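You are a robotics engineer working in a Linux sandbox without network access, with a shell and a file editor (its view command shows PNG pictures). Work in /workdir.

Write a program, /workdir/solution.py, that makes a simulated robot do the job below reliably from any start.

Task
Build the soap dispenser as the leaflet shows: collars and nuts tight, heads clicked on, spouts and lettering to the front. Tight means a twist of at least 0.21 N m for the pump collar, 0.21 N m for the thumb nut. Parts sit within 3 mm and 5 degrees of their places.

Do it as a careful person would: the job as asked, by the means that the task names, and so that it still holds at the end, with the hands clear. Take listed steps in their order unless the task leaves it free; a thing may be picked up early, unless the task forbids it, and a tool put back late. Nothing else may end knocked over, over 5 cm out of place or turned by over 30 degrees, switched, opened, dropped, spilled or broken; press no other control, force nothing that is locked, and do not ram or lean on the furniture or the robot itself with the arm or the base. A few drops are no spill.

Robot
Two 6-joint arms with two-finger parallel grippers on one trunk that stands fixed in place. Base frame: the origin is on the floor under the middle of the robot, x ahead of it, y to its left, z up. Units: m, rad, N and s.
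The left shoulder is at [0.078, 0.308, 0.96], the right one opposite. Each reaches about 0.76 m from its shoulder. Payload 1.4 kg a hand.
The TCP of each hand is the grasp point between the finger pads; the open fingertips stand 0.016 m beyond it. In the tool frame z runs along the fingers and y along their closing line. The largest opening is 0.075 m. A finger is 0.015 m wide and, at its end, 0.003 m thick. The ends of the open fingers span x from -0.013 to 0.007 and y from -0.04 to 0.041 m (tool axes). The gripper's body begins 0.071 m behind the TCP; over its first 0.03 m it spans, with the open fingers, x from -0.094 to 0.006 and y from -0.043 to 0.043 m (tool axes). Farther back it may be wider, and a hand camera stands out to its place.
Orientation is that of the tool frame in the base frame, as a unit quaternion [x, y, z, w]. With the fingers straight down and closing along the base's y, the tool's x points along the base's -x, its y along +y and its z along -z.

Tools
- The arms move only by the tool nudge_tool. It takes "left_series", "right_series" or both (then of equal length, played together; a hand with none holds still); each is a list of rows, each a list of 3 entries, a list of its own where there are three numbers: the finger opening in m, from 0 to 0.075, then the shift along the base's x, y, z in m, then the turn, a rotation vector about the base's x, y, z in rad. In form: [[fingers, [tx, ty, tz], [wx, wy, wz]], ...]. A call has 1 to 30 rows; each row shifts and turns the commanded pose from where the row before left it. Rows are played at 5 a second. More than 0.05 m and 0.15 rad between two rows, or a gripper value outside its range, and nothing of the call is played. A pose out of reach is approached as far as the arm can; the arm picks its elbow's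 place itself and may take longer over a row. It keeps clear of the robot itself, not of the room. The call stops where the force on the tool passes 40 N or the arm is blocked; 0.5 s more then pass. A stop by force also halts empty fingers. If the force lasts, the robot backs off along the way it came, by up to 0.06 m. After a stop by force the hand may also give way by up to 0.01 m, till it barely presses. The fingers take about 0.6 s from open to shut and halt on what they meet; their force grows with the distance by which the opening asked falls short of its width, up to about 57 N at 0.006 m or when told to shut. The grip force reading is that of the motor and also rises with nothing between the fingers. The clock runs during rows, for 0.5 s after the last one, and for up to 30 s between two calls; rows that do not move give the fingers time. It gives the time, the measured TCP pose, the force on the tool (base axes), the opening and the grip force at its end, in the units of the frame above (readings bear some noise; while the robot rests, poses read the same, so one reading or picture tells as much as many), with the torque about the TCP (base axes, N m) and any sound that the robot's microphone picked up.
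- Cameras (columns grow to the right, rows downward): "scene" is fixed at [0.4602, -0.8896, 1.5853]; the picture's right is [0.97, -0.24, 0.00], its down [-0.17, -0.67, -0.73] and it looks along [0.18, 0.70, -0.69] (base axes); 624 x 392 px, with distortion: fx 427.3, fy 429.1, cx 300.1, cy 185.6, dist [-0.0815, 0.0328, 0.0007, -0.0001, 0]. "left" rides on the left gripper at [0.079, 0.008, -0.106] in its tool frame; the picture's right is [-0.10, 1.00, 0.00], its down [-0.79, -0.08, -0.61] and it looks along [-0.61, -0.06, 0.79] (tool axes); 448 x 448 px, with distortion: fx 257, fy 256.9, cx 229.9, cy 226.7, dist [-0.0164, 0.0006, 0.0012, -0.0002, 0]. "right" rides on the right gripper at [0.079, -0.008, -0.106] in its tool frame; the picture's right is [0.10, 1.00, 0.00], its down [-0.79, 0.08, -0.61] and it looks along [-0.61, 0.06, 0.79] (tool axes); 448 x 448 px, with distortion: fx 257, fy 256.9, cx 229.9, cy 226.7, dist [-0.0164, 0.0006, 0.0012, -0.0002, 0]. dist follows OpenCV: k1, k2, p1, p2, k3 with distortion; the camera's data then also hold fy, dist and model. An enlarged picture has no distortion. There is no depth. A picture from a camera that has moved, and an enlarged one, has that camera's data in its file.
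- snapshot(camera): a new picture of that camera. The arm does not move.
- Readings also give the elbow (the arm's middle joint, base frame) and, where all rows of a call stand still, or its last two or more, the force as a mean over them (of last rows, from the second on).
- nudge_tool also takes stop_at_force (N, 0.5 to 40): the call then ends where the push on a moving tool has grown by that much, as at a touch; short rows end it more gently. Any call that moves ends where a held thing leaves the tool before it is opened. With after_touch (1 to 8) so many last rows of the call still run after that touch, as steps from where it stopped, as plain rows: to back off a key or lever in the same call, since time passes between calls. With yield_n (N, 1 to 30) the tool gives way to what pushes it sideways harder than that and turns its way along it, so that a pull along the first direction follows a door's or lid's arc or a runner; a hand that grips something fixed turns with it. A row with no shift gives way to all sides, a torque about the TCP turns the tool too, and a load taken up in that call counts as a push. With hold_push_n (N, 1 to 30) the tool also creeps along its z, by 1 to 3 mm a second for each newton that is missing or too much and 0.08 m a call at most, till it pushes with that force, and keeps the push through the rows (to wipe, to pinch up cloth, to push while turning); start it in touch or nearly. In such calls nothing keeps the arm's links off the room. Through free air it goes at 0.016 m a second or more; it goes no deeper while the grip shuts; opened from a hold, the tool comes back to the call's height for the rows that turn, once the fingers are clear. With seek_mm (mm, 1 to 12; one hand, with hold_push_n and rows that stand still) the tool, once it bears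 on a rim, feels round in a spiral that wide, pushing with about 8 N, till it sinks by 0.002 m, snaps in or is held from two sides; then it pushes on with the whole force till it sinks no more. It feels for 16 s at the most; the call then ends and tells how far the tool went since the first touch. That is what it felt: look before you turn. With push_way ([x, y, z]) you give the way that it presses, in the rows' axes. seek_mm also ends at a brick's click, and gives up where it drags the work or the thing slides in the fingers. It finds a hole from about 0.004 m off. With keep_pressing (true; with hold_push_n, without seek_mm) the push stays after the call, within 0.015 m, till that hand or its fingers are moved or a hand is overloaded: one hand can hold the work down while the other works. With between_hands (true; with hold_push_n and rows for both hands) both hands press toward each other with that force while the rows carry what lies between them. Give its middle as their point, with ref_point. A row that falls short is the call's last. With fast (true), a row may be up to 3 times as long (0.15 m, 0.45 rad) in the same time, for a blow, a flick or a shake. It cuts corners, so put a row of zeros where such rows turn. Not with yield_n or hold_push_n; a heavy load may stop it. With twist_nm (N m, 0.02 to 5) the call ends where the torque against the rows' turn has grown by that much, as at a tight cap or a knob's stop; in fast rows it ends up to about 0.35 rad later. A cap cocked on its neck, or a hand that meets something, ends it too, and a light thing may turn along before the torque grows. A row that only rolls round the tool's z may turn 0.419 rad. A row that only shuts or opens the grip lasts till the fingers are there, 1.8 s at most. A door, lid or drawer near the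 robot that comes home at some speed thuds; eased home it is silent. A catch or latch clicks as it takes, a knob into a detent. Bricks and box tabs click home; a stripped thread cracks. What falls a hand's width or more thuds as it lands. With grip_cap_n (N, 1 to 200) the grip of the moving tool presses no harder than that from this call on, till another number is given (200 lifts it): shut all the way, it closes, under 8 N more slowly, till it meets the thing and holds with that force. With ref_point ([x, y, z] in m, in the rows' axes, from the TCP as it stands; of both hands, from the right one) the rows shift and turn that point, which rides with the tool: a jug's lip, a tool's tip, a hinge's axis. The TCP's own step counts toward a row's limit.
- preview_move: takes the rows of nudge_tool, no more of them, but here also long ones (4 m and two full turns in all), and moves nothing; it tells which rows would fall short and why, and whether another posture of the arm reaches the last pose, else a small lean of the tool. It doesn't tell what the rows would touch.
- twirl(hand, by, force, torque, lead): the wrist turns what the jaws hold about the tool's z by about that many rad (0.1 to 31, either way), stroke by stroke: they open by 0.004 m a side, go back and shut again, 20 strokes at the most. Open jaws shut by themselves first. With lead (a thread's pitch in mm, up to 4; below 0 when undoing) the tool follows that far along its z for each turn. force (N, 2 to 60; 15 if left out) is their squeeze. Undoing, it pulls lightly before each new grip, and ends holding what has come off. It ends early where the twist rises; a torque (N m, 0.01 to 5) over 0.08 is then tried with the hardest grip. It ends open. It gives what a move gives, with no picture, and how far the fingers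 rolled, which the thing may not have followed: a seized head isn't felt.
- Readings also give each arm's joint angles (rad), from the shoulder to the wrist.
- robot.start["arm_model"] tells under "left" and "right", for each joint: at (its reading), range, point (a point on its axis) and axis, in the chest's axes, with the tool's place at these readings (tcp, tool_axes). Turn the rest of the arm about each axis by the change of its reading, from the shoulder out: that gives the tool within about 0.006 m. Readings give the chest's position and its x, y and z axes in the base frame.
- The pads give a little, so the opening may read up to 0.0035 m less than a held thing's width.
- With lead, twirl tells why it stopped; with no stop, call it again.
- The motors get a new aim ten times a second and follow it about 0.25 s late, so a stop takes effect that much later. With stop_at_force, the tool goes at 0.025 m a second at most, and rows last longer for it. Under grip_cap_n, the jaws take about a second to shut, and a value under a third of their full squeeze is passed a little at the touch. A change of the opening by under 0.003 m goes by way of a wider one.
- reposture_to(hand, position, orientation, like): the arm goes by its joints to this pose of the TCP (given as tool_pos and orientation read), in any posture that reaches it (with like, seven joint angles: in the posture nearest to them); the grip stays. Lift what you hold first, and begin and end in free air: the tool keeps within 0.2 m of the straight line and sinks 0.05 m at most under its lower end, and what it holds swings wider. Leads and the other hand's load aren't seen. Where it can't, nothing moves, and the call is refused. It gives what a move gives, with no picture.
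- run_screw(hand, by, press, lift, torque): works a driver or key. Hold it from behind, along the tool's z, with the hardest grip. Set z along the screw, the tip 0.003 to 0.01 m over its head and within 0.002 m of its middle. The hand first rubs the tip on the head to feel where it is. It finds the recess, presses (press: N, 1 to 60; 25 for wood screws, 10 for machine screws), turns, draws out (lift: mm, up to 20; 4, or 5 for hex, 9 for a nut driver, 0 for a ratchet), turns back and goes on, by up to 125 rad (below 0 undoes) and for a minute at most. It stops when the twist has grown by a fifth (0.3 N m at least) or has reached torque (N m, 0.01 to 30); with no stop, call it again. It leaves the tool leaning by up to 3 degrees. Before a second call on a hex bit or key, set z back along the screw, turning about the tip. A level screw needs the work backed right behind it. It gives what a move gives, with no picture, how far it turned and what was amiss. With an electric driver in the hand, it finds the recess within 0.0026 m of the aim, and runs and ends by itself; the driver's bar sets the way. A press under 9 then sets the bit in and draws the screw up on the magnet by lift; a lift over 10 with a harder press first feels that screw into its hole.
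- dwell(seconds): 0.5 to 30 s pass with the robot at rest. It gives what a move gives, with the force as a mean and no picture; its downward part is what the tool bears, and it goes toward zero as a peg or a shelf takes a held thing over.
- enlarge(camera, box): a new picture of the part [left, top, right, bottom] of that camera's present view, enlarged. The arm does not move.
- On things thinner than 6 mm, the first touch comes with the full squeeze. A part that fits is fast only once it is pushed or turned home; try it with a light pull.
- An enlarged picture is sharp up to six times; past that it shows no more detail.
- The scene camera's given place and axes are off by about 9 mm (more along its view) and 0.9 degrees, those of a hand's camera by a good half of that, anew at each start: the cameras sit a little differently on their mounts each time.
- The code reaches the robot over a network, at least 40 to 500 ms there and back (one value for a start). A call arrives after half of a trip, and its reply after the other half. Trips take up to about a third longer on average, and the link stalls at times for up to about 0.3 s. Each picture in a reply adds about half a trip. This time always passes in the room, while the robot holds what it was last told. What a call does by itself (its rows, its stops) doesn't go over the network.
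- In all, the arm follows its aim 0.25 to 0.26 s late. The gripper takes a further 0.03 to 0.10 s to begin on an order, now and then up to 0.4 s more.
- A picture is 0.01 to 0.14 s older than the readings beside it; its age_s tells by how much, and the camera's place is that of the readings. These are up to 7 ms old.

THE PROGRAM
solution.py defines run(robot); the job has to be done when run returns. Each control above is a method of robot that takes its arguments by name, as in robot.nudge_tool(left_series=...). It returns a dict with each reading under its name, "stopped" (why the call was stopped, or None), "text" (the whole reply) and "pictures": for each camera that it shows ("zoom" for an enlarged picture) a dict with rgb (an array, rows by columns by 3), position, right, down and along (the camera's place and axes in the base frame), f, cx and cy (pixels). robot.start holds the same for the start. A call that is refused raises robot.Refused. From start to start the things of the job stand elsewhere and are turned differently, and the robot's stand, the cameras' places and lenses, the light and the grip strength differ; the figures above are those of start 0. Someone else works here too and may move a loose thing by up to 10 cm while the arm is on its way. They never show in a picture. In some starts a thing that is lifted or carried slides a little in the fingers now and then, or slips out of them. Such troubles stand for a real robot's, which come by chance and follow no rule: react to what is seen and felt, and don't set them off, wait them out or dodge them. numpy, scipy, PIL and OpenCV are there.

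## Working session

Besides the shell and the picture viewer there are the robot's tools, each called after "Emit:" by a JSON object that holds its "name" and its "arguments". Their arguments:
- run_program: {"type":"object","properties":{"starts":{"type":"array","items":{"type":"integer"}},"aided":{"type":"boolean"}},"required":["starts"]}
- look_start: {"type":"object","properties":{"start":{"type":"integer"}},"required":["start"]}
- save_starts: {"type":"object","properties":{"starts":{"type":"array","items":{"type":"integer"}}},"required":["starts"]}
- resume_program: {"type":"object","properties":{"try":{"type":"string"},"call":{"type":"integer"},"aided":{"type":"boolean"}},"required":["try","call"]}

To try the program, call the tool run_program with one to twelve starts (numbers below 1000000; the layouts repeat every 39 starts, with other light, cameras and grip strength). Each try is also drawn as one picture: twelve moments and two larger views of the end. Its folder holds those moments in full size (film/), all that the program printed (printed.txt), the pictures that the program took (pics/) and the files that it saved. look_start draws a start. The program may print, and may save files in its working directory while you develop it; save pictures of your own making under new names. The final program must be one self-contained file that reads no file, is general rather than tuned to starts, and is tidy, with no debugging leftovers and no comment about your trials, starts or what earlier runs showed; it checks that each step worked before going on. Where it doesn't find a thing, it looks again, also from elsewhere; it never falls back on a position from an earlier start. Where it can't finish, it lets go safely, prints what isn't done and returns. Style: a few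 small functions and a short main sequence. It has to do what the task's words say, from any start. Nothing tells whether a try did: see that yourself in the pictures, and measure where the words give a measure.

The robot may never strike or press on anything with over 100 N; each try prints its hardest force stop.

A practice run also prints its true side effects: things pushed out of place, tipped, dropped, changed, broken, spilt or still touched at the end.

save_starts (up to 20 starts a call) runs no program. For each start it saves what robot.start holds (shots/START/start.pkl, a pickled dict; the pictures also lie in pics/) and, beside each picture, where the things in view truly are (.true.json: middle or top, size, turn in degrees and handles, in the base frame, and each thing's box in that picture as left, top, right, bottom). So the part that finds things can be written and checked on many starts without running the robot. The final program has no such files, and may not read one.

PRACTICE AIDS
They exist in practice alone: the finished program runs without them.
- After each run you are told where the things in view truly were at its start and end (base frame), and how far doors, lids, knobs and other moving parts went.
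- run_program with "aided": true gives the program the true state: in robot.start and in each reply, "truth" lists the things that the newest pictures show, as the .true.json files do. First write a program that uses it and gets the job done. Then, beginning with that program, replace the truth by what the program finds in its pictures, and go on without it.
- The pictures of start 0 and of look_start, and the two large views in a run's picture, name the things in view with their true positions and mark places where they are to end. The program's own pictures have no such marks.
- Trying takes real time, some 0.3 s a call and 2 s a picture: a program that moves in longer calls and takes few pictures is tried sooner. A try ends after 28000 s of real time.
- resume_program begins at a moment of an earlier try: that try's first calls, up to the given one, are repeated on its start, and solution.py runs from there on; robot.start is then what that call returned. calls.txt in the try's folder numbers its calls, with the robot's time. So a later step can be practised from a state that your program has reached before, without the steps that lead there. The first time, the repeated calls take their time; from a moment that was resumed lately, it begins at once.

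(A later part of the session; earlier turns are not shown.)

```bash
cd /workdir; cat src/a_geom.py src/b_shape.py
```

```text
"""Builds the soap dispenser with two soft, loosely calibrated arms.

The hand cameras fit edge models of the parts.  One Kalman filter turns these fits into the places of
all things and the errors of the arms, so each part is steered home by what is seen next to it.
Every part has its origin under its middle, z up and its front towards -x.
"""
import collections
import copy
import functools
import itertools

import cv2
import numpy as np
from scipy.spatial import ConvexHull
from scipy.spatial.transform import Rotation

MM = 1e-3
DEG = np.pi / 180
X, Y, Z = range(3)
UP = np.array([0., 0., 1.])
TABLE, MAT = .75, .008


class Trouble(Exception):
    """A step did not work out."""


class Lost(Trouble):
    """A thing is not where it was believed to be."""

    def __init__(self, thing):
        super().__init__(f'lost sight of the {thing.name}')
        self.thing = thing


# ---------------------------------------------------------------- geometry

def shift(*p):
    T = np.eye(4)
    T[:3, 3] = p[0] if len(p) == 1 else p
    return T


def turn(axis, angle):
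    T = np.eye(4)
    i, j = (axis + 1) % 3, (axis + 2) % 3
    T[i, i] = T[j, j] = np.cos(angle)
    T[j, i] = np.sin(angle)
    T[i, j] = -T[j, i]
    return T


def inv(T):
    out = np.eye(4)
    out[:3, :3] = T[:3, :3].T
    out[:3, 3] = -T[:3, 3] @ T[:3, :3]
    return out


def apply(T, points):
    return np.asarray(points) @ T[:3, :3].T + T[:3, 3]


def unit(v):
    return v / (np.linalg.norm(v, axis=-1, keepdims=True) + 1e-12)


def exp6(d):
    T = shift(d[:3])
    T[:3, :3] = Rotation.from_rotvec(d[3:]).as_matrix()
    return T


def log6(T):
    return np.r_[T[:3, 3], Rotation.from_matrix(T[:3, :3]).as_rotvec()]


def adjoint(T):
    R, (x, y, z) = T[:3, :3], T[:3, 3]
    return np.block([[R, np.array([[0, -z, y], [z, 0, -x], [-y, x, 0]]) @ R], [0 * R, R]])


def gap(A, B):
    """The shift of the origin and the turn that take pose A to pose B, in the outer axes."""
    return np.r_[B[:3, 3] - A[:3, 3], Rotation.from_matrix(B[:3, :3] @ A[:3, :3].T).as_rotvec()]


def nudged(T, d):
    """The pose that lies the gap d from T."""
    out = exp6(d) @ T
    out[:3, 3] = T[:3, 3] + d[:3]
    return out


def between(A, B, share):
    return nudged(A, share * gap(A, B))


def heading(T):
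    return np.arctan2(T[1, 0], T[0, 0])


def wrap(angle):
    return (angle + np.pi) % (2 * np.pi) - np.pi


def doubt(level, height=0., tilt=0., yaw=0.):
    """Standard deviations of a pose, given in mm and degrees."""
    return np.array([level * MM, level * MM, height * MM, tilt * DEG, tilt * DEG, yaw * DEG]) + 1e-5


def hand_at(point, yaw, pitch):
    """A tool pose: fingers down, then swung forward by pitch, with forward lying along yaw."""
    return shift(point) @ turn(Z, yaw) @ turn(Y, np.pi - pitch)


# ---------------------------------------------------------------- arm kinematics

SHOULDER, UPPER, FORE, RISE, WRIST, CRANK, FINGER = .02, .264, .245, .06, .074, .044, .1663
AXES = Z, Y, Y, Y, X, Z
LINKS = np.eye(4), shift(SHOULDER, 0, 0), shift(0, 0, UPPER), shift(FORE, 0, RISE), shift(0, 0, -WRIST), np.eye(4)
FLANGE = shift(-CRANK, 0, -FINGER) @ turn(Y, np.pi)
MASSES = np.array([0, 1.3, 1, .45, .35, .75])
CENTROIDS = np.array([[0, 0, 0, 1], [0, 0, .13, 1], [.125, 0, .05, 1], [0, 0, -.05, 1], [0, 0, -.01, 1], [0, 0, -.08, 1]])
STRAIGHT = -np.arctan2(FORE, RISE)
LOWEST = np.array([-2.5, -.7, STRAIGHT + .15, -3.07, -1.5, -2.02])
HIGHEST = np.array([2.5, 2.02, 1.45, -.07, 1.5, 2.02])


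def joint_frames(base, q):
    """The frames of the six joints, followed by that of the tool."""
    frames = [shift(base)]
    for link, axis, angle in zip(LINKS, AXES, q):
        frames.append(frames[-1] @ link @ turn(axis, angle))
    return np.array(frames[1:] + [frames[-1] @ FLANGE])


def joint_twists(frames, about):
    """How each joint (column) moves the point about and turns the tool."""
    axes = frames[range(6), :3, AXES]
    return np.c_[np.cross(axes, about - frames[:6, :3, 3]), axes].T


def gravity_torques(frames):
    lift = [joint_twists(frames, (frame @ centroid)[:3])[Z] for frame, centroid in zip(frames, CENTROIDS)]
    return -9.8 * MASSES @ np.tril(lift)


def solve_joints(base, T):
    """Elbow-up joint angles for one or many tool poses; a pose out of reach gets a straight elbow."""
    x, y, z = np.moveaxis((T @ [-CRANK, 0, -FINGER, 1])[..., :3] - base, -1, 0)
    swing = np.arctan2(y, x)
    c, s = np.cos(swing)[..., None], np.sin(swing)[..., None]
    R = T[..., :3, :3] * [-1, 1, -1]
    ahead, aside = c * R[..., 0, :] + s * R[..., 1, :], c * R[..., 1, :] - s * R[..., 0, :]
    lean = np.arctan2(ahead[..., 2], R[..., 2, 2])
    r, h = np.hypot(x, y) - SHOULDER + WRIST * np.sin(lean), z + WRIST * np.cos(lean)
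    fore = np.hypot(FORE, RISE)
    bend = np.arccos(np.clip((r * r + h * h - UPPER ** 2 - fore ** 2) / (2 * UPPER * fore), -1, 1))
    upper = np.arctan2(r, h) - np.arctan2(fore * np.sin(bend), UPPER + fore * np.cos(bend))
    elbow = bend + STRAIGHT
    return np.stack([swing, upper, elbow, lean - upper - elbow, -np.arcsin(np.clip(aside[..., 2], -1, 1)),
                     np.arctan2(aside[..., 0], aside[..., 1])], -1)


# ---------------------------------------------------------------- models of things (given in mm)

def circle(radius, z, x=0., y=0., count=40):
    t = np.linspace(0, 2 * np.pi, count, endpoint=False)
    return np.c_[x + radius * np.cos(t), y + radius * np.sin(t), np.full(count, z)]


def oblong(xs, ys, z, radius=0.):
    corners = np.array([[xs[1], ys[1]], [xs[0], ys[1]], [xs[0], ys[0]], [xs[1], ys[0]]])
    centres = corners - radius * np.array([[1, 1], [-1, 1], [-1, -1], [1, -1]])
    t = (np.arange(4)[:, None] + np.linspace(0, 1, 5 if radius else 1)) * np.pi / 2
    flat = (centres[:, None] + radius * np.stack([np.cos(t), np.sin(t)], 2)).reshape(-1, 2)
    return np.c_[flat, np.full(len(flat), z)]


def about(middle, half):
    return middle - half, middle + half


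class Shape:
    """Convex solids, whose outlines show as edges, and creases drawn on them."""

    def __init__(self, colour=None, turns=1):
        self.colour, self.turns = colour, [turn(Z, 2 * np.pi * k / turns) for k in range(turns)]
        self.points, self.creases, self.solids = np.zeros((0, 3)), np.zeros((0, 2), int), []
        self.blocks, self.cloud, self.core = np.zeros((0, 7)), np.zeros((0, 3)), np.zeros((0, 3))
        self.rests, self.grips = [np.eye(4)], []

    def add(self, points):
        self.points = np.r_[self.points, np.asarray(points) * MM]
        return np.arange(len(self.points) - len(points), len(self.points))

    def crease(self, points, closed=True):
        ids = self.add(points)
        self.creases = np.r_[self.creases, np.c_[ids, np.roll(ids, -1)][:len(ids) if closed else -1]]
        return self

    def solid(self, *parts, rounding=0., outlined=True):
        """Adds the hull of these points, a rounded block around it, and points all over and well inside it."""
        ids = self.add(np.concatenate(parts))
        planes = np.unique(ConvexHull(self.points[ids]).equations.round(6), axis=0)
        self.solids.append((ids, planes, outlined))
        low, high = self.points[ids].min(0), self.points[ids].max(0)
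        self.blocks = np.r_[self.blocks, [[*(low + high) / 2, *(high - low) / 2, rounding * MM]]]
        grid = np.array(list(itertools.product(*(np.linspace(a, b, min(int((b - a) / .014) + 3, 21))
                                                 for a, b in zip(low, high)))))
        grid = grid[(grid @ planes[:, :3].T + planes[:, 3]).max(1) < 2 * MM]
        self.cloud = np.r_[self.cloud, grid]
        some = np.random.default_rng(0).choice(grid, int(2.5 * len(grid) ** .45))
        self.core = np.r_[self.core, some + np.clip((low + high) / 2 - some, -.005, .005) * .6]
        return self

    def box(self, xs, ys, zs, radius=0.):
        low, high = (oblong(xs, ys, z, radius) for z in zs)
        if not radius:
            for edge in zip(low, high):
                self.crease(edge, closed=False)
        return self.solid(low, high, rounding=radius).crease(high).crease(low)

    def lathe(self, *profile, x=0., y=0., rims=()):
        """A convex turned solid through (radius, z) points; rims lists the points that show as creases."""
        for i in rims:
            self.crease(circle(*profile[i], x, y))
        return self.solid(*(circle(*point, x, y) for point in profile), rounding=max(profile)[0])

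    def pipe(self, start, end, radius):
        ring = circle(radius, 0, count=16)
        ring = ring[:, :1] * [0, 1, 0] + ring[:, 1:2] * np.cross(unit(np.subtract(end, start)), [0, 1, 0])
        return self.solid(start + ring, end + ring)

    def middle(self):
        return (self.points.min(0) + self.points.max(0)) / 2

    def resting(self, *leans):
        """Sets the ways to rest on a floor, each as a turn about the thing's own z and a tilt, in degrees."""
        self.rests = []
        for spin, tilt in leans:
            T = turn(Y, tilt * DEG) @ turn(Z, spin * DEG) @ shift(-self.middle())
            self.rests.append(shift(0, 0, -apply(T, self.points)[:, Z].min()) @ T)
        return self

    def held(self, point, width, yaws, pitches, cost=0.):
        """Adds grips that pinch the thing about this point."""
        for yaw, pitch in itertools.product(yaws, pitches):
            tool = hand_at(np.array(point) * MM, yaw * DEG, pitch * DEG) @ shift(-PINCH)
            balls = hand_balls(width * MM + .006)
            if (self.distance(apply(tool, balls[:, :3])) > balls[:, 3]).all():
                self.grips.append(Grip(tool, width * MM, cost))
        return self

    def distance(self, points):
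        centres, halves, rounding = self.blocks[:, :3], self.blocks[:, 3:6], self.blocks[:, 6]
        outside = lambda a, b: np.hypot(np.maximum(a, 0), np.maximum(b, 0)) + np.minimum(np.maximum(a, b), 0)
        x, y, z = np.moveaxis(abs(points[..., None, :] - centres) - halves, -1, 0)
        return outside(outside(x + rounding, y + rounding) - rounding, z).min(-1)

    def hides(self, points, eye, grow):
        """Which of these points cannot be seen from the eye when the solids are grown."""
        hidden, rays = np.zeros(len(points), bool), unit(points - eye)
        middles, radii = self.blocks[:, :3] - eye, np.linalg.norm(self.blocks[:, 3:6], axis=1) + .003
        grazed = (middles ** 2).sum(1) - (rays @ middles.T) ** 2 < radii ** 2
        for k in np.flatnonzero(grazed.any(0)):
            near, planes = grazed[:, k], self.solids[k][1]
            at_point = points[near] @ planes[:, :3].T + planes[:, 3] - grow
            at_eye = planes[:, :3] @ eye + planes[:, 3] - grow
            crossing = at_point / (at_point - at_eye + 1e-12)
            enters = np.where(at_point > 0, np.where(at_eye > 0, 2, crossing), 0).max(1)
            leaves = np.where((at_eye > 0) & (at_point <= 0), crossing, 1).min(1)
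            hidden[near] |= enters < leaves
        return hidden


# ---------------------------------------------------------------- the hand

Grip = collections.namedtuple('Grip', 'tool width cost')
WIDEST = .075
PINCH = np.array([-1, 0, 9]) * MM     # the spot on the pads that meets a part
FINGER_EDGE = np.array([(-59.7, 2.9, -47), (-17.2, .1, .1), (-4.2, 0, 14.2), (6, .1, 14.9), (6.4, 2.8, 16),
                        (6.6, 7.8, -12.6), (6.6, 15.8, -31.9)])
FINGER_BALLS = np.array([(5, 14.5, 1.5), (-3, 13, 1.5), (4.5, 6, 2), (-9, 6, 2), (4, -3, 2.5), (-6, -3, 2.5),
                         (-17, -3, 2), (3, -13, 4), (-11, -13, 4), (-26, -13, 3), (0, -30, 6), (-18, -30, 6),
                         (-40, -30, 5), (-3, -52, 9), (-28, -52, 9), (-56, -52, 9)])
BODY_BALLS = np.array([(x, y, -93, 23) for x in (-72, -44, -16) for y in (-21, 21)] + [
    (-44, 0, -130, 36), (-44, 0, -170, 40), (20, 0, -125, 12), (55, 0, -120, 12), (86, 0, -114, 24)])


@functools.lru_cache(None)
def hand_shape(opening):
    """The hand as its camera sees it, at an opening in mm."""
    shape = Shape()
    tip = [(-4.2, 0, 14.2), (6.4, 0, 16), (6.4, 2.8, 16), (-17.2, 0, 0)]
    neck = [(6.6, 0, -12.6), (6.6, 7.8, -12.6), (-28.6, 0, -12.6)]
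    root = [(6.6, 0, -56), (6.6, 27, -56), (-68, 2, -56), (-68, 20, -56)]
    for side in 1, -1:
        edge, *rings = ((np.array(ring) + [0, opening / 2, 0]) * [1, side, 1] for ring in (FINGER_EDGE, tip, neck, root))
        shape.crease(edge, closed=False).solid(*rings[:2], outlined=False).solid(*rings[1:], outlined=False)
    return shape.solid(*(oblong((-94, 10), (-70, 70), z) for z in (-60, -75)), outlined=False)


def hand_balls(opening):
    """Spheres (x, y, z, radius) that fill the hand."""
    x, z, radius = FINGER_BALLS.T * MM
    return np.concatenate([np.c_[x, side * (opening / 2 + radius), z, radius] for side in (1, -1)] + [BODY_BALLS * MM])


# ---------------------------------------------------------------- the kit

AROUND, SQUARE, STEEP = range(0, 360, 15), range(0, 360, 90), (8, 15, 22, 30, 38, 46)
ROWS = {'green': 68, 'purple': 0, 'orange': -68}
POSTS = 124, -124


def bracket_shape():
    shape = Shape('grey').box((-43, 28), (-138, 138), (0, 28), 5).box((28, 30.7), (-100, 100), (0, 77.2))
    for y in ROWS.values():
        shape.crease(oblong(about(0, 21.9), about(y, 24.9), 28)).crease(oblong(about(-34, 2.9), about(y, 22.9), 28))
    for y in POSTS:
        shape.lathe((7, 28), (7, 115.6), y=y, rims=[1]).lathe((4, 115.6), (4, 135.3), (3.3, 136), y=y)
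        shape.held((0, y, 80), 14, AROUND, (10, 20, 30, 40, 50, 60), .5)
    return shape.held((29.3, 0, 58), 2.7, (90, 270), (8, 15))


def plate_shape(colour):
    shape = Shape(colour).box((-1.95, 1.95), (-21.9, 21.9), (0, 29.9)).resting((0, 90), (180, 90))
    return shape.held((0, 0, 24), 44, (0,), STEEP).held((0, 0, 24), 4, (90, 270), STEEP, .7)


def refill_shape(colour):
    rings = [oblong(about(0, 16.1 + 5 * np.sin(t)), about(0, 19.1 + 5 * np.sin(t)), z, 5 * np.sin(t) + .01)
             for t in np.linspace(0, np.pi / 2, 4) for z in (5 - 5 * np.cos(t), 104 + 5 * np.cos(t))]
    shape = Shape(colour, 2).solid(*rings, rounding=5).lathe((11.4, 109), (11.4, 123), (10.9, 124))
    shape.crease(circle(8.5, 124)).resting((0, 0), (0, 90), (90, 90))
    for z, cost in (88, 0), (62, .2), (30, .8):
        shape.held((0, 0, z), 48, (0, 180), range(-180, 180, 12), cost)
        shape.held((0, 0, z), 42, (90, 270), range(-180, 180, 12), cost)
    return shape.held((0, 0, 119), 23, AROUND, (20, 35, 50, 62), 1)


def insert_shape():
    shape = Shape('grey', 24).lathe((2.55, 0), (2.55, 73)).lathe((2.55, 73), (7.5, 83), (7.5, 113))
    shape.lathe((11.6, 113), (11.6, 115), rims=[1]).lathe((6.45, 115), (6.45, 129.8), (5.5, 130.8))
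    shape.lathe((3.95, 130.8), (3.95, 138.2), (3.2, 139)).resting((0, 85.4))
    return shape.held((0, 0, 125), 13, AROUND, (22, 30, 38, 46, 54))


def collar_shape():
    shape = Shape('black', 24).lathe((15.5, 0), (15.5, 14.2), (14.5, 17), rims=[2]).crease(circle(7.15, 17))
    return shape.held((0, 0, 11), 31, AROUND, STEEP)


def with_bar(shape, z):
    shape.box((-23, 23), (-138, 138), (z, z + 8), 6)
    for radius, ys in (17.1, ROWS.values()), (4.55, POSTS):
        for y in ys:
            shape.crease(circle(radius, z + 8, y=y))
    return shape


def bar_shape():
    return with_bar(Shape('grey', 2), 0).held((0, 0, 6), 46, (90, 270), STEEP)


def nut_shape():
    shape = Shape('gold', 24).lathe((13, 0), (14, 4), (14, 10), (13, 14.2), rims=[3]).crease(circle(4.4, 14.2))
    return shape.held((0, 0, 10.5), 28, AROUND, STEEP)


def head_shape():
    shape = Shape('grey').lathe((12, 9.6), (12, 19.1), (11, 20.2), rims=[1, 2]).lathe((6.4, 0), (6.4, 9.6))
    shape.pipe((-11, 0, 15.8), (-30, 0, 15.8), 3.8).pipe((-30, 0, 15.8), (-36, 0, 11), 3.8)
    return shape.held((0, 0, 15), 24, range(-60, 61, 15), STEEP)


def left_mat_shape(stocked=False):
    shape = Shape('blue').box((-35, 204), (-142.4, 142.4), (-8, 0), 10)
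    blue = shape.core[shape.core[:, X] > .04]
    for y in 100, -100:
        shape.box((-29.8, 29.8), about(y, 5), (0, 8))
    for y in 90, 0, -90:
        shape.box(about(75, 7.7), about(y, 27.7), (0, 10.5), 2)
        if stocked:
            shape.box(about(75, 1.95), about(y, 21.9), (0, 29.9))
    if stocked:
        with_bar(shape, 8)
    shape.core = blue
    return shape


def right_mat_shape():
    shape = Shape('blue').box((-230, 29.7), (-120, 120), (-7.3, 0), 10).box((-20, 20), (-100, 100), (106.8, 116.2), 4)
    for y in 96.2, -96.2:
        shape.box((-19.3, 19.3), about(y, 3.8), (0, 106.8))
    return shape


def room_shape():
    """The table, its cluttered back and the wall, as they lie around the right mat."""
    shape = Shape()
    for xs, ys, zs in (((-280, 600), (-900, 1030), (-200, -8)), ((55, 600), (-900, 460), (-8, 230)),
                       ((172, 600), (460, 1030), (-8, 230)), ((-900, 600), (1030, 1100), (-200, 700))):
        shape.box(xs, ys, zs)
    return shape
```

```bash
cd /workdir; cat src/c_see.py
```

```text
# ---------------------------------------------------------------- fitting models to pictures

# hue and its tolerance in degrees, least and most saturation
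COLOURS = {'green': (135, 35, .25, 1), 'purple': (268, 32, .2, 1), 'orange': (28, 13, .62, 1),
           'gold': (50, 20, .4, 1), 'blue': (208, 22, .22, 1), 'grey': (0, 180, 0, .24), 'black': (0, 180, 0, .5)}
GOOD_FIT, GOOD_FIND = .17, .2


def camera_pose(picture):
    T = shift(picture['position'])
    T[:3, :3] = Rotation.from_matrix(np.c_[picture['right'], picture['down'], picture['along']]).as_matrix()
    return T


class View:
    """An undistorted picture, its edges, and the screens (shape, pose, margin) that stand in the way."""

    def __init__(self, picture, balance=1):
        self.focus, self.centre = picture['f'], np.array([picture['cx'], picture['cy']])
        self.size, self.screens, self.masks = np.array(picture['rgb'].shape[1::-1]), [], {}
        self.smooth = cv2.GaussianBlur((picture['rgb'] * balance).astype(np.float32), (0, 0), 1)
        light = self.smooth.mean(2, keepdims=True)
        layers = np.concatenate([light, 1.5 * (self.smooth - light)], 2)
        gx, gy = cv2.Sobel(layers, -1, 1, 0) / 8, cv2.Sobel(layers, -1, 0, 1) / 8
        xx, xy, yy = (gx * gx).sum(2), (gx * gy).sum(2), (gy * gy).sum(2)
        floor = 3 * np.sqrt(np.median(xx + yy)) + .024 * cv2.GaussianBlur(light, (0, 0), 4) + .05
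        self.tensor = np.stack([xx, xy, yy, floor], 2).astype(np.float32)

    def pixels(self, points):
        return points[..., :2] / points[..., 2:] * self.focus + self.centre

    def rays(self, pixels):
        return np.c_[(pixels - self.centre) / self.focus, np.ones(len(pixels))]

    def mask(self, colour):
        if colour not in self.masks:
            hue, saturation, value = cv2.split(cv2.cvtColor(self.smooth / 255, cv2.COLOR_RGB2HSV))
            middle, tolerance, least, most = COLOURS[colour]
            lit = value < .5 * np.percentile(value, 75) if colour == 'black' else value > .06
            self.masks[colour] = (lit & (abs((hue - middle + 180) % 360 - 180) <= tolerance)
                                  & (saturation >= least) & (saturation <= most))
        return self.masks[colour]

    def inside(self, pixels):
        return ((pixels > 3) & (pixels < self.size - 4)).all(-1)

    def sample(self, layer, pixels):
        u, v = np.moveaxis(np.clip(np.round(pixels), 0, self.size - 1).astype(int), -1, 0)
        return layer[v, u]

    def screened(self, points, own=None):
        """Which points, given in the camera's frame, lie behind a screen."""
        hidden = np.zeros(len(points), bool)
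        for shape, pose, margin in self.screens:
            if shape is not own:
                hidden |= shape.hides(apply(inv(pose), points), inv(pose)[:3, 3], margin)
        return hidden

    def shadow(self, *screens):
        """The pixels that these screens cover."""
        layer = np.zeros(self.size[::-1], np.uint8)
        for shape, pose, _ in screens:
            for ids, _, _ in shape.solids:
                seen = apply(pose, shape.points[ids])
                if seen[:, Z].min() > .01:
                    cv2.fillConvexPoly(layer, cv2.convexHull(self.pixels(seen).astype(np.int32)), 1)
        return cv2.dilate(layer, np.ones((7, 7))) > 0

    def tint(self, shape, T):
        """The share of a shape's visible inside that has its colour."""
        core = apply(T, shape.core)
        core = core[self.inside(self.pixels(core)) & ~self.screened(core, shape)]
        return self.sample(self.mask(shape.colour), self.pixels(core)).mean() if shape.colour and len(core) else 1.

    def blurred(self, sigma):
        other = copy.copy(self)
        other.tensor = cv2.GaussianBlur(self.tensor, (0, 0), sigma)
        return other

    def edges(self, pixels, normals):
        """The strength of an edge across these normals, raw and on a scale from 0 to 1."""
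        xx, xy, yy, floor = np.moveaxis(
            cv2.remap(self.tensor, pixels.astype(np.float32), None, cv2.INTER_LINEAR), -1, 0)
        a, b = normals.astype(np.float32).T[..., None]
        across = np.maximum(xx * a * a + 2 * xy * a * b + yy * b * b, 0)
        strength = np.maximum(np.sqrt(across) - 1.5 * np.sqrt(np.maximum(xx + yy - across, 0)), 0)
        return strength, (strength / (strength + floor + 1e-3)) ** 2


class Outline:
    """Evenly spaced points on the edges of a shape that can be seen in a view."""

    def __init__(self, view, shape, T, step=4., screened=True):
        seen = apply(T, shape.points)
        flat = view.pixels(np.c_[seen[:, :2], np.maximum(seen[:, 2], .005)])
        pairs = [shape.creases]
        for ids, _, outlined in shape.solids:
            if outlined:
                hull = ids[cv2.convexHull(flat[ids].astype(np.float32), returnPoints=False)[:, 0]]
                pairs.append(np.c_[hull, np.roll(hull, -1)])
        pairs = np.concatenate(pairs)
        pairs = pairs[(seen[pairs, 2] > .02).all(1)]
        lengths = np.linalg.norm(flat[pairs[:, 1]] - flat[pairs[:, 0]], axis=1).clip(0, 2000)
        marks = np.arange(step / 2, lengths.sum(), step)
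        which = np.searchsorted(np.cumsum(lengths), marks)
        self.view, self.pairs = view, pairs[which]
        self.shares = 1 - (np.cumsum(lengths)[which] - marks) / lengths[which]
        self.bind(shape)
        if screened:
            self.keep(view.inside(view.pixels(apply(T, self.points))))
            self.keep(~view.screened(apply(T, self.points), shape))
        self.keep(~shape.hides(self.points, inv(T)[:3, 3], -.15 * MM))

    def thinned(self, count):
        self.keep(np.linspace(0, len(self.points) - 1, min(len(self.points), count)).astype(int))
        return self

    def bind(self, shape):
        start, end = shape.points[self.pairs.T]
        self.points, self.tangents = start + self.shares[:, None] * (end - start), unit(end - start)

    def keep(self, chosen):
        for name in 'pairs', 'shares', 'points', 'tangents':
            setattr(self, name, getattr(self, name)[chosen])

    def project(self, T):
        """Pixels and edge normals of the points, and how the pixels move with the pose."""
        seen = apply(T, self.points)
        slope = np.concatenate([np.tile(np.eye(2), (len(seen), 1, 1)), -seen[:, :2, None] / seen[:, 2:, None]], 2)
        slope = slope * (self.view.focus / seen[:, 2:, None]) @ T[:3, :3]
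        along = unit(np.einsum('nij,nj->ni', slope, self.tangents))
        motion = np.concatenate([slope, np.cross(self.points[:, None], slope)], 2)
        return self.view.pixels(seen), along[:, ::-1] * [1, -1], motion

    def match(self, T, sigma):
        """For each point the offset of the best edge nearby, its worth, and the offset's slope in the pose."""
        pixels, normals, motion = self.project(T)
        steps = np.arange(-np.ceil(3 * sigma) - 1, np.ceil(3 * sigma) + 2)
        strength, worth = self.view.edges(pixels[:, None] + steps[:, None] * normals[:, None], normals)
        a, b, c = strength[:, :-2], strength[:, 1:-1], strength[:, 2:]
        offsets = steps[1:-1] + np.clip((a - c) / np.minimum(a - 2 * b + c, -1e-6) / 2, -.5, .5)
        worth = np.where((b >= a) & (b > c), worth[:, 1:-1] * np.exp(-(offsets / sigma) ** 2 / 2), 0)
        best = np.arange(len(pixels)), worth.argmax(1)
        return offsets[best], worth[best], np.einsum('ni,nij->nj', normals, motion)


def ball_grid(radii, limit):
    """Integer points inside an ellipsoid, or None if there are too many."""
    grid = np.zeros((1, 0))
    for k, radius in enumerate(radii):
        ticks = np.arange(-int(radius), int(radius) + 1)
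        grid = np.c_[np.repeat(grid, len(ticks), 0), np.tile(ticks, len(grid))]
        grid = grid[((grid / radii[:k + 1]) ** 2).sum(1) <= 1]
        if len(grid) > limit:
            return None
    return grid


def peaks(scores, places, apart, count):
    """Indices of the best scores whose places lie apart."""
    scores, found = scores.copy(), []
    while len(found) < count and len(scores) and scores.max() > -1:
        found.append(scores.argmax())
        scores[np.linalg.norm(places - places[found[-1]], axis=1) < apart] = -1
    return found


def guesses(view, shape, T, cov, count):
    """Searches the doubt about a pose; gives the likeliest poses and the coarseness in pixels."""
    outline = Outline(view, shape, T).thinned(110)
    if len(outline.points) < 12:
        return [], 0
    pixels, normals, motion = outline.project(T)
    root = np.linalg.cholesky(cov)
    _, sizes, ways = np.linalg.svd(np.einsum('ni,nij->nj', normals, motion) @ root / len(pixels) ** .5, False)
    step = 2.2
    while (grid := ball_grid(3.2 * sizes / step + 1e-6, 9000)) is None:
        step *= 1.2
    sigmas = grid * step / (sizes + 1e-6)
    moves = sigmas @ ways @ root.T
    spots = pixels[:, None] + (motion @ moves.T).transpose(0, 2, 1)
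    scores = view.blurred(step / 2).edges(spots, normals)[1].mean(0) * np.exp(-(sigmas ** 2).sum(1) / 80)
    return [T @ exp6(moves[i]) for i in peaks(scores, grid, 2.3, count)], step


class Fit:
    """A pose refined on the edges in a view, from a guess and against an expectation."""

    def __init__(self, view, shape, guess, expected, cov, sigma):
        self.pose, self.score, self.count, self.tint, self.surprise = guess, 0, 0, 0, 0
        prior = np.linalg.inv(cov)
        for stage in np.geomspace(max(sigma, 1.2), 1.2, 4):
            outline = Outline(view, shape, self.pose)
            if len(outline.points) < 12:
                return
            for last in 0, 0, 1:
                offsets, worth, slope = outline.match(self.pose, stage)
                self.weight, self.pull = (slope.T * worth / stage ** 2 @ term for term in (slope, offsets))
                off = log6(inv(expected) @ self.pose)
                if not last or stage > 1.3:
                    self.pose = self.pose @ exp6(np.linalg.solve(self.weight + prior, self.pull - prior @ off))
        self.score, self.count, self.surprise = worth.mean(), len(worth), off @ prior @ off
        self.tint = view.tint(shape, self.pose)
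        self.temper(outline.points)

    def temper(self, points, flaw=.12 * MM):
        """Limits the trust in the fit by what a small flaw of the model would do to it."""
        middle, eye = points.mean(0), inv(self.pose)[:3, 3]
        ratio = flaw / np.linalg.norm(points.std(0))
        floor = np.diag([flaw ** 2 / 2] * 3 + [ratio ** 2] * 3)
        floor[:3, :3] += np.outer(middle - eye, middle - eye) * ratio ** 2 / 4
        carry = adjoint(shift(middle))
        damp = np.linalg.inv(np.eye(6) + self.weight @ carry @ floor @ carry.T)
        self.weight, self.pull = damp @ self.weight, damp @ self.pull

    def merit(self):
        return self.score * (.4 + .6 * self.tint) * np.exp(-self.surprise / 120)


def best_fit(view, shape, expected, cov, count=3):
    cov = cov + np.diag(doubt(.2, .2, .1, .1) ** 2)
    poses, step = guesses(view, shape, expected, cov, count)
    return max((Fit(view, shape, pose, expected, cov, 1.2 * step) for pose in poses), key=Fit.merit, default=None)


def pinned(view, shape, T, cov, pixels):
    """The doubt about a pose that is left once its place in the picture is known to so many pixels."""
    motion = Outline(view, shape, T, screened=False).project(T)[2].mean(0) / pixels
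    return np.linalg.inv(np.linalg.inv(cov + np.diag(doubt(.2, .2, .1, .1) ** 2)) + motion.T @ motion)


def halo(view, shape, T):
    """Points, in the shape's frame, that are seen just outside of it."""
    points = shape.points[cv2.convexHull(view.pixels(apply(T, shape.points)).astype(np.float32), returnPoints=False)[:, 0]]
    points = np.r_[points, points[:1]]
    along = np.r_[0, np.cumsum(np.linalg.norm(np.diff(points, axis=0), axis=1))]
    ring = np.transpose([np.interp(np.linspace(0, along[-1], 32), along, axis) for axis in points.T])
    sight = unit(ring - inv(T)[:3, 3])
    outward = unit(np.cross(np.gradient(ring, axis=0), sight))
    outward *= np.sign((outward * (ring - ring.mean(0))).sum())
    return ring + outward * (.012 * along[-1] + 3 * T[Z, 3] / view.focus)


def coloured_share(view, colour, pixels):
    clear = view.inside(pixels) & ~view.sample(view.blind, pixels)
    return (view.sample(view.mask(colour), pixels) & clear).sum(-1) / (clear.sum(-1) + 1e-9), clear.mean(-1)


def sightings(view, shape, to_camera, poses, spacing):
    """Scores poses in the room, all turned alike, by colour and by edges blurred to the spacing in pixels."""
    seen = lambda points, places: view.pixels(apply(to_camera, points @ poses[0, :3, :3].T + places[:, None]))
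    scores, places = np.zeros(len(poses)), poses[:, :3, 3]
    pixels = seen(shape.core, places)
    tint, in_view = coloured_share(view, shape.colour, pixels)
    tiles = np.where((tint > .55) & (in_view > .45), pixels.mean(1) // (32 * spacing) @ [1, 100], np.nan)
    for tile in np.unique(tiles[tiles == tiles]):
        ids = np.flatnonzero(tiles == tile)
        ids = ids[np.argsort(-tint[ids])[:400]]
        T = to_camera @ poses[ids[0]]
        outline = Outline(view, shape, T, 2 * spacing, screened=False).thinned(90)
        if len(outline.points) > 5:
            pixels = seen(outline.points, places[ids])
            worth = view.edges(pixels.swapaxes(0, 1), outline.project(T)[1])[1].T
            clear = view.inside(pixels) & ~view.sample(view.blind, pixels)
            spill = coloured_share(view, shape.colour, seen(halo(view, shape, T), places[ids]))[0]
            scores[ids] = ((worth * clear).sum(1) / (.6 * clear.sum(1) + .4 * clear.shape[1])
                           * tint[ids] ** 2 * (1 - spill / 2) ** 3)
    return scores
```

```bash
cd /workdir; cat src/d_arm.py src/e_cell.py
```

```text
# ---------------------------------------------------------------- what is believed about poses

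class Belief:
    """A Kalman filter over the errors of all its members: arms, cameras and things."""

    def __init__(self):
        self.cov, self.members = np.zeros((0, 0)), []

    def join(self, member, size):
        member.belief, member.slot = self, slice(len(self.cov), len(self.cov) + size)
        self.cov = np.pad(self.cov, (0, size))
        self.members.append(member)

    def fade(self, slot, keep, spread):
        """Scales down what is known of some errors and adds fresh doubt to them."""
        keep = keep * np.ones(len(spread))
        self.cov[slot] *= keep[:, None]
        self.cov[:, slot] *= keep
        self.cov[slot, slot] += np.diag(np.square(spread))

    def relation(self, viewer, thing):
        """The pose of a thing in the viewer's frame, and how it changes with the errors."""
        pose = thing.pose()
        return inv(viewer.pose()) @ pose, adjoint(inv(pose)) @ (thing.twists() - viewer.twists())

    def expect(self, viewer, thing):
        pose, J = self.relation(viewer, thing)
        return pose, J @ self.cov @ J.T

    def learn(self, viewer, thing, seen, weight, pull=0):
        total = np.zeros(len(self.cov))
        for _ in range(3):
            pose, J = self.relation(viewer, thing)
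            gain = self.cov @ J.T @ np.linalg.inv(np.eye(6) + weight @ J @ self.cov @ J.T)
            step = gain @ (weight @ (log6(inv(pose) @ seen) + J @ total) + pull) - total
            total += step
            for member in self.members:
                member.correct(step[member.slot])
        self.cov -= gain @ weight @ J @ self.cov
        self.cov = (self.cov + self.cov.T) / 2


class Thing:
    """Something with a pose in the frame of its parent: the room (None), an arm or another thing."""

    def __init__(self, belief, name, shape=None):
        self.name, self.shape, self.parent, self.local = name, shape, None, None
        belief.join(self, 6)

    def put(self, parent, local, spread, pivot=None):
        self.parent, self.local = parent, local
        self.belief.fade(self.slot, 0, 0 * spread)
        self.loosen(spread, pivot)

    def loosen(self, spread, pivot=None):
        """Adds doubt, in the parent's axes and about the thing's origin or a pivot."""
        lever = adjoint(np.eye(4) if pivot is None else shift(pivot - self.local[:3, 3]))
        self.belief.cov[self.slot, self.slot] += lever * spread ** 2 @ lever.T

    def outer(self):
        return self.parent.pose() if self.parent else np.eye(4)

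    def pose(self):
        return self.outer() @ self.local

    def twists(self):
        J = self.parent.twists() if self.parent else np.zeros((6, len(self.belief.cov)))
        J[:, self.slot] = adjoint(self.outer() @ shift(self.local[:3, 3]))
        return J

    def correct(self, step):
        if self.local is not None:
            self.local = nudged(self.local, step)


# ---------------------------------------------------------------- one arm

DEAD_BAND = np.array([5, 18, 14, 14, 14, 13]) * 1e-3     # how far friction lets a joint trail its command
STIFFNESS = np.array([80, 80, 80, 10, 10, 10])           # N m per rad
# A joint's error is an offset, a sag under gravity, a backlash and a drift that changes as the arm moves.
ERRORS = np.array([[0] * 6, [0, 1, 3, 7, 7, 0], [-3, -1, 0, 0, -2, -3], [0] * 6]) * 1e-3
ERROR_SPREAD = np.array([[35] * 6, [0, 1, 2, 5, 5, 0], [1.5, 1, 1, 1, 2, 2], [1.5, 1.5, 2, 4, 4, 4]]) * 1e-3


class Arm:
    def __init__(self, robot, belief, name):
        self.robot, self.name, self.side = robot, name, 1 if name == 'left' else -1
        self.base, self.lens = np.array([.06, .3 * self.side, .96]), robot.start['pictures'][name]
        gripper_grey = self.lens['rgb'][370:440, 160:300].mean((0, 1))
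        self.balance = gripper_grey.mean() / gripper_grey
        belief.join(self, ERRORS.size)
        belief.fade(self.slot, 0, ERROR_SPREAD.ravel())
        self.errors, self.way, self.lead, self.held = ERRORS.copy(), np.zeros(6), np.zeros(6), None
        self.opening, self.command = WIDEST, self.tool_reading(robot.start)
        self.q = solve_joints(self.base, self.command)
        self.read(robot.start)
        self.mount = inv(self.command) @ camera_pose(self.lens)
        self.camera = Thing(belief, 'camera')
        self.camera.put(self, self.mount, doubt(4.5, 4.5, .4, .4))

    def tool_reading(self, reply):
        T = shift(reply[self.name + '_tool_pos'])
        T[:3, :3] = Rotation.from_quat(reply[self.name + '_orientation']).as_matrix()
        return T

    def read(self, reply):
        self.width, self.squeeze = reply[self.name + '_gripper_width'], reply[self.name + '_gripper_force']
        self.arrive(solve_joints(self.base, self.tool_reading(reply)))

    def arrive(self, q):
        keep = np.exp(-np.linalg.norm(q - self.q) / .6)
        self.q = q
        self.errors[-1] *= keep
        self.belief.fade(slice(self.slot.stop - 6, self.slot.stop), keep, ERROR_SPREAD[-1] * np.sqrt(1 - keep ** 2))

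    def causes(self, q):
        return np.array([np.ones(6), gravity_torques(joint_frames(self.base, q)), self.way, np.ones(6)])

    def error(self, q):
        return (self.errors * self.causes(q)).sum(0)

    def joints(self):
        return self.q + self.error(self.q)

    def frames(self):
        return joint_frames(self.base, self.joints())

    def pose(self):
        return self.frames()[-1]

    def twists(self):
        J = np.zeros((6, len(self.belief.cov)))
        J[:, self.slot] = np.tile(joint_twists(self.frames(), np.zeros(3)), 4) * self.causes(self.q).ravel()
        return J

    def correct(self, step):
        self.errors += step.reshape(-1, 6)

    def slack(self, T):
        """How far the joints stay from their limits in one or many tool poses."""
        q = solve_joints(self.base, T)
        read = q - self.errors[0]
        return np.minimum(np.minimum(read - LOWEST, HIGHEST - read).min(-1), q[..., 2] - LOWEST[2])

    def lag(self):
        return solve_joints(self.base, self.command) - self.q

    def send(self, commands, **options):
        """Plays commanded joint angles, one a row."""
        rows, limit = [], np.array([.049, .148]) * (3 if options.get('fast') else 1)
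        for q in commands:
            target = joint_frames(self.base, np.clip(q, LOWEST, HIGHEST))[-1]
            step = gap(self.command, target)
            count = int((np.linalg.norm(step.reshape(2, 3), axis=1) / limit).max()) + 1
            rows += [[self.opening, *(step / count).reshape(2, 3).tolist()]] * count
            self.command = target
        for first in range(0, len(rows), 30):
            reply = self.robot.nudge_tool(**{self.name + '_series': rows[first:first + 30]}, **options)
            self.read(reply)
            if reply['stopped'] or 'out of reach' in reply['text']:
                self.regain()
                raise Trouble(f'the {self.name} arm was stopped: {reply["stopped"] or "out of reach"}')
        return reply

    def effort(self, reply):
        """How far the commanded joint angles lead the real ones, going by the motors' torque."""
        frames = joint_frames(self.base, self.q)
        wrench = np.r_[reply[self.name + '_force'], reply[self.name + '_ft_torque']]
        return -wrench @ joint_twists(frames, frames[-1, :3, 3]) / STIFFNESS

    def regain(self):
        """Works out the commanded pose after the robot has changed it."""
        reply = self.robot.dwell(seconds=1.5)
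        self.read(reply)
        self.lead = self.effort(reply)
        self.command = joint_frames(self.base, self.q + self.lead)[-1]

    def follow(self, path, pace=1., hold=2, **options):
        """Moves along true joint angles, leading each joint by its dead band."""
        path = np.array([self.q] + [q - self.error(q) for q in path])
        tools = [joint_frames(self.base, q)[-1] for q in path]
        steps = np.linalg.norm(np.reshape(list(map(gap, tools, tools[1:])), (-1, 2, 3)), axis=2)
        along = np.r_[0, np.cumsum((steps / [.04, .125]).max(1) / pace + 1e-6)]
        count = int(along[-1] + 1.6 * min(along[-1], 1)) + 1
        speed = np.minimum(np.minimum(.55 * np.arange(1, count + 1), .15 * np.arange(count, 0, -1) ** 1.6), 1)
        marks = np.cumsum(speed) / speed.sum() * along[-1]
        commands, anchor = [], self.q
        for q in np.transpose([np.interp(marks, along, joint) for joint in path.T]):
            moves = abs(q - anchor) > .002
            way, anchor = np.where(moves, np.sign(q - anchor), self.way), np.where(moves, q, anchor)
            self.lead, self.way = self.lead + DEAD_BAND * (way - self.way), way
            commands.append(q + self.lead)
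        return self.send(commands + commands[-1:] * hold, **options)

    def sweep(self, poses, **options):
        """Moves through tool poses by the joints."""
        self.lead = DEAD_BAND * self.way
        corners = [self.joints(), *solve_joints(self.base, np.array(poses))]
        return self.follow([q for a, b in zip(corners, corners[1:]) for q in np.linspace(a, b, 7)[1:]], **options)

    def slide(self, *poses, pace=.4, **options):
        """Moves through tool poses along straight lines."""
        corners = [self.pose(), *poses]
        line = [between(a, b, share) for a, b in zip(corners, poses) for share in (.25, .5, .75, 1)]
        return self.follow(solve_joints(self.base, np.array(line)), pace, **options)

    def settle(self, target, tip, allowed, tries=8):
        """Creeps until the point tip of the tool and its turn are as near the target as allowed."""
        urge, asked, before = np.zeros(6), np.zeros(6), self.q
        for _ in range(tries):
            frames = self.frames()
            now = frames[-1] @ shift(tip)
            miss = gap(now, target @ shift(tip)) / allowed
            if abs(miss).max() < 1:
                return True
            J = joint_twists(frames, now[:3, 3]) / allowed[:, None]
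            step = least_effort(J, miss, self.way)
            way = np.where(step != 0, np.sign(step), self.way)
            stuck = (way == self.way) & (abs(asked) > 0) & (abs(self.q - before) < .4 * abs(asked))
            urge = np.where(stuck & (step != 0), .0015 * way, 0)
            self.lead, self.way = self.lag() + .85 * DEAD_BAND * (way - self.way), way
            asked, before = step, self.q
            self.send([self.q + step + urge + self.lead] * 2)
        return False

    def press(self, force):
        """Bears with a force on what the held thing touches; no force eases off."""
        frames = self.frames()
        lead = force @ joint_twists(frames, apply(frames[-1], PINCH))[:3] / STIFFNESS
        lead += DEAD_BAND * np.tanh(2 * lead / DEAD_BAND)
        self.send(self.q + np.linspace(self.lag(), lead, 4)[[1, 2, 3, 3]])
        self.lead, self.way = self.lag(), np.where(abs(lead) > DEAD_BAND / 2, np.sign(lead), self.way)

    def grip(self, opening, force=200):
        self.opening = float(np.clip(opening, 0, WIDEST))
        self.send([solve_joints(self.base, self.command)], grip_cap_n=force)

    def photograph(self, points=None, margin=.01):
        """An enlarged view of these points of the room, or the whole view."""
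        size = len(self.lens['rgb']) - 1
        middle, half = np.full(2, size / 2), size / 2
        if points is not None:
            seen = apply(inv(self.camera.pose()), points)
            depth = np.maximum(seen[:, 2:], .04)
            pixels = np.clip(seen[:, :2] / depth * self.lens['f'] + [self.lens['cx'], self.lens['cy']], 0, size)
            half = np.clip(np.ptp(pixels, axis=0).max() / 2 + margin * self.lens['f'] / depth.mean(), 38, half)
            middle = np.clip((pixels.min(0) + pixels.max(0)) / 2, half, size - half)
        picture = self.robot.enlarge(camera=self.name, box=np.r_[middle - half, middle + half].tolist())['pictures']['zoom']
        self.arrive(solve_joints(self.base, camera_pose(picture) @ inv(self.mount)))
        return View(picture, self.balance)


def least_effort(J, miss, way):
    """Joint steps that remove a scaled miss, sparing the big joints and all reversals if it can."""
    ease = np.array([2, 2, 2, 6, 6, 6]) * 1e-3 * max(1, abs(miss).max() / 2)
    solve = lambda free: ease * free * np.linalg.solve(
        (J * ease * free).T @ (J * ease * free) + .1 * np.eye(6), (J * ease * free).T @ miss)
    free = np.ones(6)
    for joint in np.argsort(abs(solve(free)) / ease):
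        trial = free * (np.arange(6) != joint)
        if (joint < 3 or solve(free)[joint] * way[joint] < 0) and abs(miss - J @ solve(trial)).max() < .6:
            free = trial
    return solve(free)


# ---------------------------------------------------------------- the work place and how it is looked at

NESTED, ADRIFT = doubt(1.5, .4, 2, 2), doubt(60, .4, .3, 8)


def apparent_radius(view, arm, shape):
    """About how many pixels a shape on the table reaches from its middle."""
    return view.focus / (arm.camera.pose()[Z, 3] - TABLE) * np.linalg.norm(np.ptp(shape.points, axis=0)) / 2.4


class Cell:
    """The arms, the things, and what the cameras tell about them."""

    def __init__(self, robot):
        self.belief = belief = Belief()
        self.left, self.right = self.arms = [Arm(robot, belief, name) for name in ('left', 'right')]
        self.mats = [Thing(belief, 'left mat', left_mat_shape(True)), Thing(belief, 'right mat', right_mat_shape())]
        self.room, self.shelf = room_shape(), Shape().box((-100, 130), (-420, 420), (840, 895))
        self.bracket = Thing(belief, 'bracket', bracket_shape())
        self.plates = [Thing(belief, colour + ' plate', plate_shape(colour)) for colour in ROWS]
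        self.refills = [Thing(belief, colour + ' refill', refill_shape(colour)) for colour in ROWS]
        self.inserts, self.collars, self.heads, self.nuts = (
            [Thing(belief, f'{name} {k + 1}', shape()) for k in range(count)] for name, shape, count in (
                ('insert', insert_shape, 3), ('collar', collar_shape, 3), ('head', head_shape, 3),
                ('nut', nut_shape, 2)))
        self.bar = Thing(belief, 'lock bar', bar_shape())

    def known(self, *but):
        return [thing for thing in self.belief.members
                if getattr(thing, 'shape', None) and thing.local is not None and thing not in but]

    def floor(self, points):
        """Index of the mat under each point, or -1 for the table."""
        index = np.full(len(points), -1)
        for k, mat in enumerate(self.mats):
            if mat.local is not None:
                block = mat.shape.blocks[0]
                index[(abs(apply(inv(mat.pose()), points) - block[:3]) < block[3:6])[:, :2].all(1)] = k
        return index

    def hang_screens(self, view, arm, thing):
        to_camera = inv(arm.camera.pose())
        view.screens = [(other.shape, to_camera @ other.pose(), 0 if other is thing.parent else .6 * MM)
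                        for other in self.known(thing)]
        view.screens += [(hand_shape(round(each.width / MM)), to_camera @ each.pose(), (1.5 if each is arm else 8) * MM)
                         for each in self.arms]

    def measure(self, view, arm, thing):
        """Fits a thing near where it is believed to be, and learns from the fit if it is good."""
        self.hang_screens(view, arm, thing)
        fit = best_fit(view, thing.shape, *self.belief.expect(arm.camera, thing))
        good = fit is not None and fit.count >= 25 and fit.merit() > GOOD_FIT and fit.surprise < 40
        if good:
            self.belief.learn(arm.camera, thing, fit.pose, fit.weight, fit.pull)
        return good

    def look(self, arm, *things, at=None, margin=.012):
        """Measures things in one picture that frames them, or the points at; tells which were seen."""
        points = np.concatenate([apply(thing.pose(), thing.shape.points) for thing in things]) if at is None else at
        view = arm.photograph(points, margin)
        return [self.measure(view, arm, thing) for thing in things]

    def measure_fingers(self, arm):
        """Learns from the fingers' outline how the camera sits on the hand."""
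        view = arm.photograph(apply(arm.pose(), np.zeros((1, 3))), arm.width / 2 + .024)
        fit = best_fit(view, hand_shape(round(arm.width / MM)), *self.belief.expect(arm.camera, arm), 5)
        good = fit is not None and fit.merit() > .25
        if good:
            self.belief.learn(arm.camera, arm, fit.pose, fit.weight, fit.pull)
        return good

    def resting_poses(self, view, arm, thing, region, spacing, yaws):
        """Batches of poses, turned alike, in which a thing could rest on pixels of its colour."""
        shape, camera = thing.shape, arm.camera.pose()
        mask = cv2.dilate(view.mask(shape.colour).astype(np.uint8), np.ones((5, 5))) | view.blind
        pixels = np.mgrid[:view.size[0]:spacing, :view.size[1]:spacing].reshape(2, -1).T
        rays = view.rays(pixels[view.sample(mask, pixels) > 0]) @ camera[:3, :3].T
        rays = rays[rays[:, Z] < -.1]
        bulk = shape.blocks[shape.blocks[:, 3:6].prod(1).argmax(), :3]
        for rest in shape.rests:
            on = lambda level: camera[:3, 3] + rays * ((level + apply(rest, bulk)[Z] - camera[Z, 3]) / rays[:, Z])[:, None]
            places = on(TABLE + MAT * ((self.floor(on(TABLE + MAT / 2)) >= 0) | (thing in self.mats)))
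            places = places[region(places)]
            for yaw in yaws(rest) if len(places) else ():
                poses = np.tile(turn(Z, yaw) @ rest, (len(places), 1, 1))
                poses[:, :3, 3] = places - poses[0, :3, :3] @ bulk
                yield poses

    def likely_poses(self, view, arm, thing, region, sector, spacing):
        shape, to_camera = thing.shape, inv(arm.camera.pose())
        step = np.clip(1.5 * spacing / apparent_radius(view, arm, shape), 3 * DEG, 15 * DEG)

        def yaws(rest):
            half = min(sector, np.pi / len(shape.turns)) if rest[Z, Z] ** 2 > .99 else np.pi
            return np.arange(-int(half / step), int(half / step) + 1) * step

        batches, blurred = list(self.resting_poses(view, arm, thing, region, spacing, yaws)), view.blurred(spacing / 2)
        if not batches:
            return []
        poses = np.concatenate(batches)
        scores = np.concatenate([sightings(blurred, shape, to_camera, batch, spacing) for batch in batches])
        best = np.argsort(-scores)[:min(3000, (scores > scores.max() / 3).sum())]
        marks = np.c_[poses[best, :3, 3], poses[best, 2, :3] * .03, poses[best, :2, 2] * .03, poses[best, :2, 0] * .03 / len(shape.turns)]
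        return [poses[best[k]] for k in peaks(scores[best], marks, .018, 6)]

    def discover(self, view, arm, thing, region, sector=np.pi, nests=()):
        """Searches a view for a thing that sits in one of its nests, or rests in a region, turned within a sector."""
        thing.parent, thing.local = None, None
        self.hang_screens(view, arm, thing)
        view.blind = view.shadow(*view.screens[-2:])
        spacing = int(np.clip(apparent_radius(view, arm, thing.shape) / 16, 3, 11))
        for options in lambda: nests, lambda: [(None, T) for T in self.likely_poses(view, arm, thing, region, sector, spacing)]:
            tried = [(*self.try_pose(view, arm, thing, *option, spacing), option) for option in options()]
            merit, fit, (parent, local) = max(tried, key=lambda entry: entry[0], default=(0, None, (None, None)))
            if merit > GOOD_FIND:
                thing.put(parent, local, NESTED if parent else ADRIFT)
                return fit
        thing.parent, thing.local = None, None

    def try_pose(self, view, arm, thing, parent, local, spacing):
        thing.put(parent, local, NESTED if parent else ADRIFT)
        if self.crowded(thing):
            return 0, None
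        self.hang_screens(view, arm, thing)
        shape, (expected, cov) = thing.shape, self.belief.expect(arm.camera, thing)
        fit = best_fit(view, shape, expected, cov if parent else pinned(view, shape, expected, cov, spacing), 2)
        if not fit or fit.count < 20:
            return 0, None
        spill = 0 if parent else coloured_share(view, shape.colour, view.pixels(apply(fit.pose, halo(view, shape, fit.pose))))[0]
        return fit.merit() * fit.tint * (1 - spill / 2) ** 2, fit

    def crowded(self, thing):
        """Whether a thing, as it is believed to lie, would be deep inside another."""
        core = apply(thing.pose(), thing.shape.core)
        return any((other.shape.distance(apply(inv(other.pose()), core)) < 0).mean() > .3
                   for other in self.known(thing, *self.mats))
```

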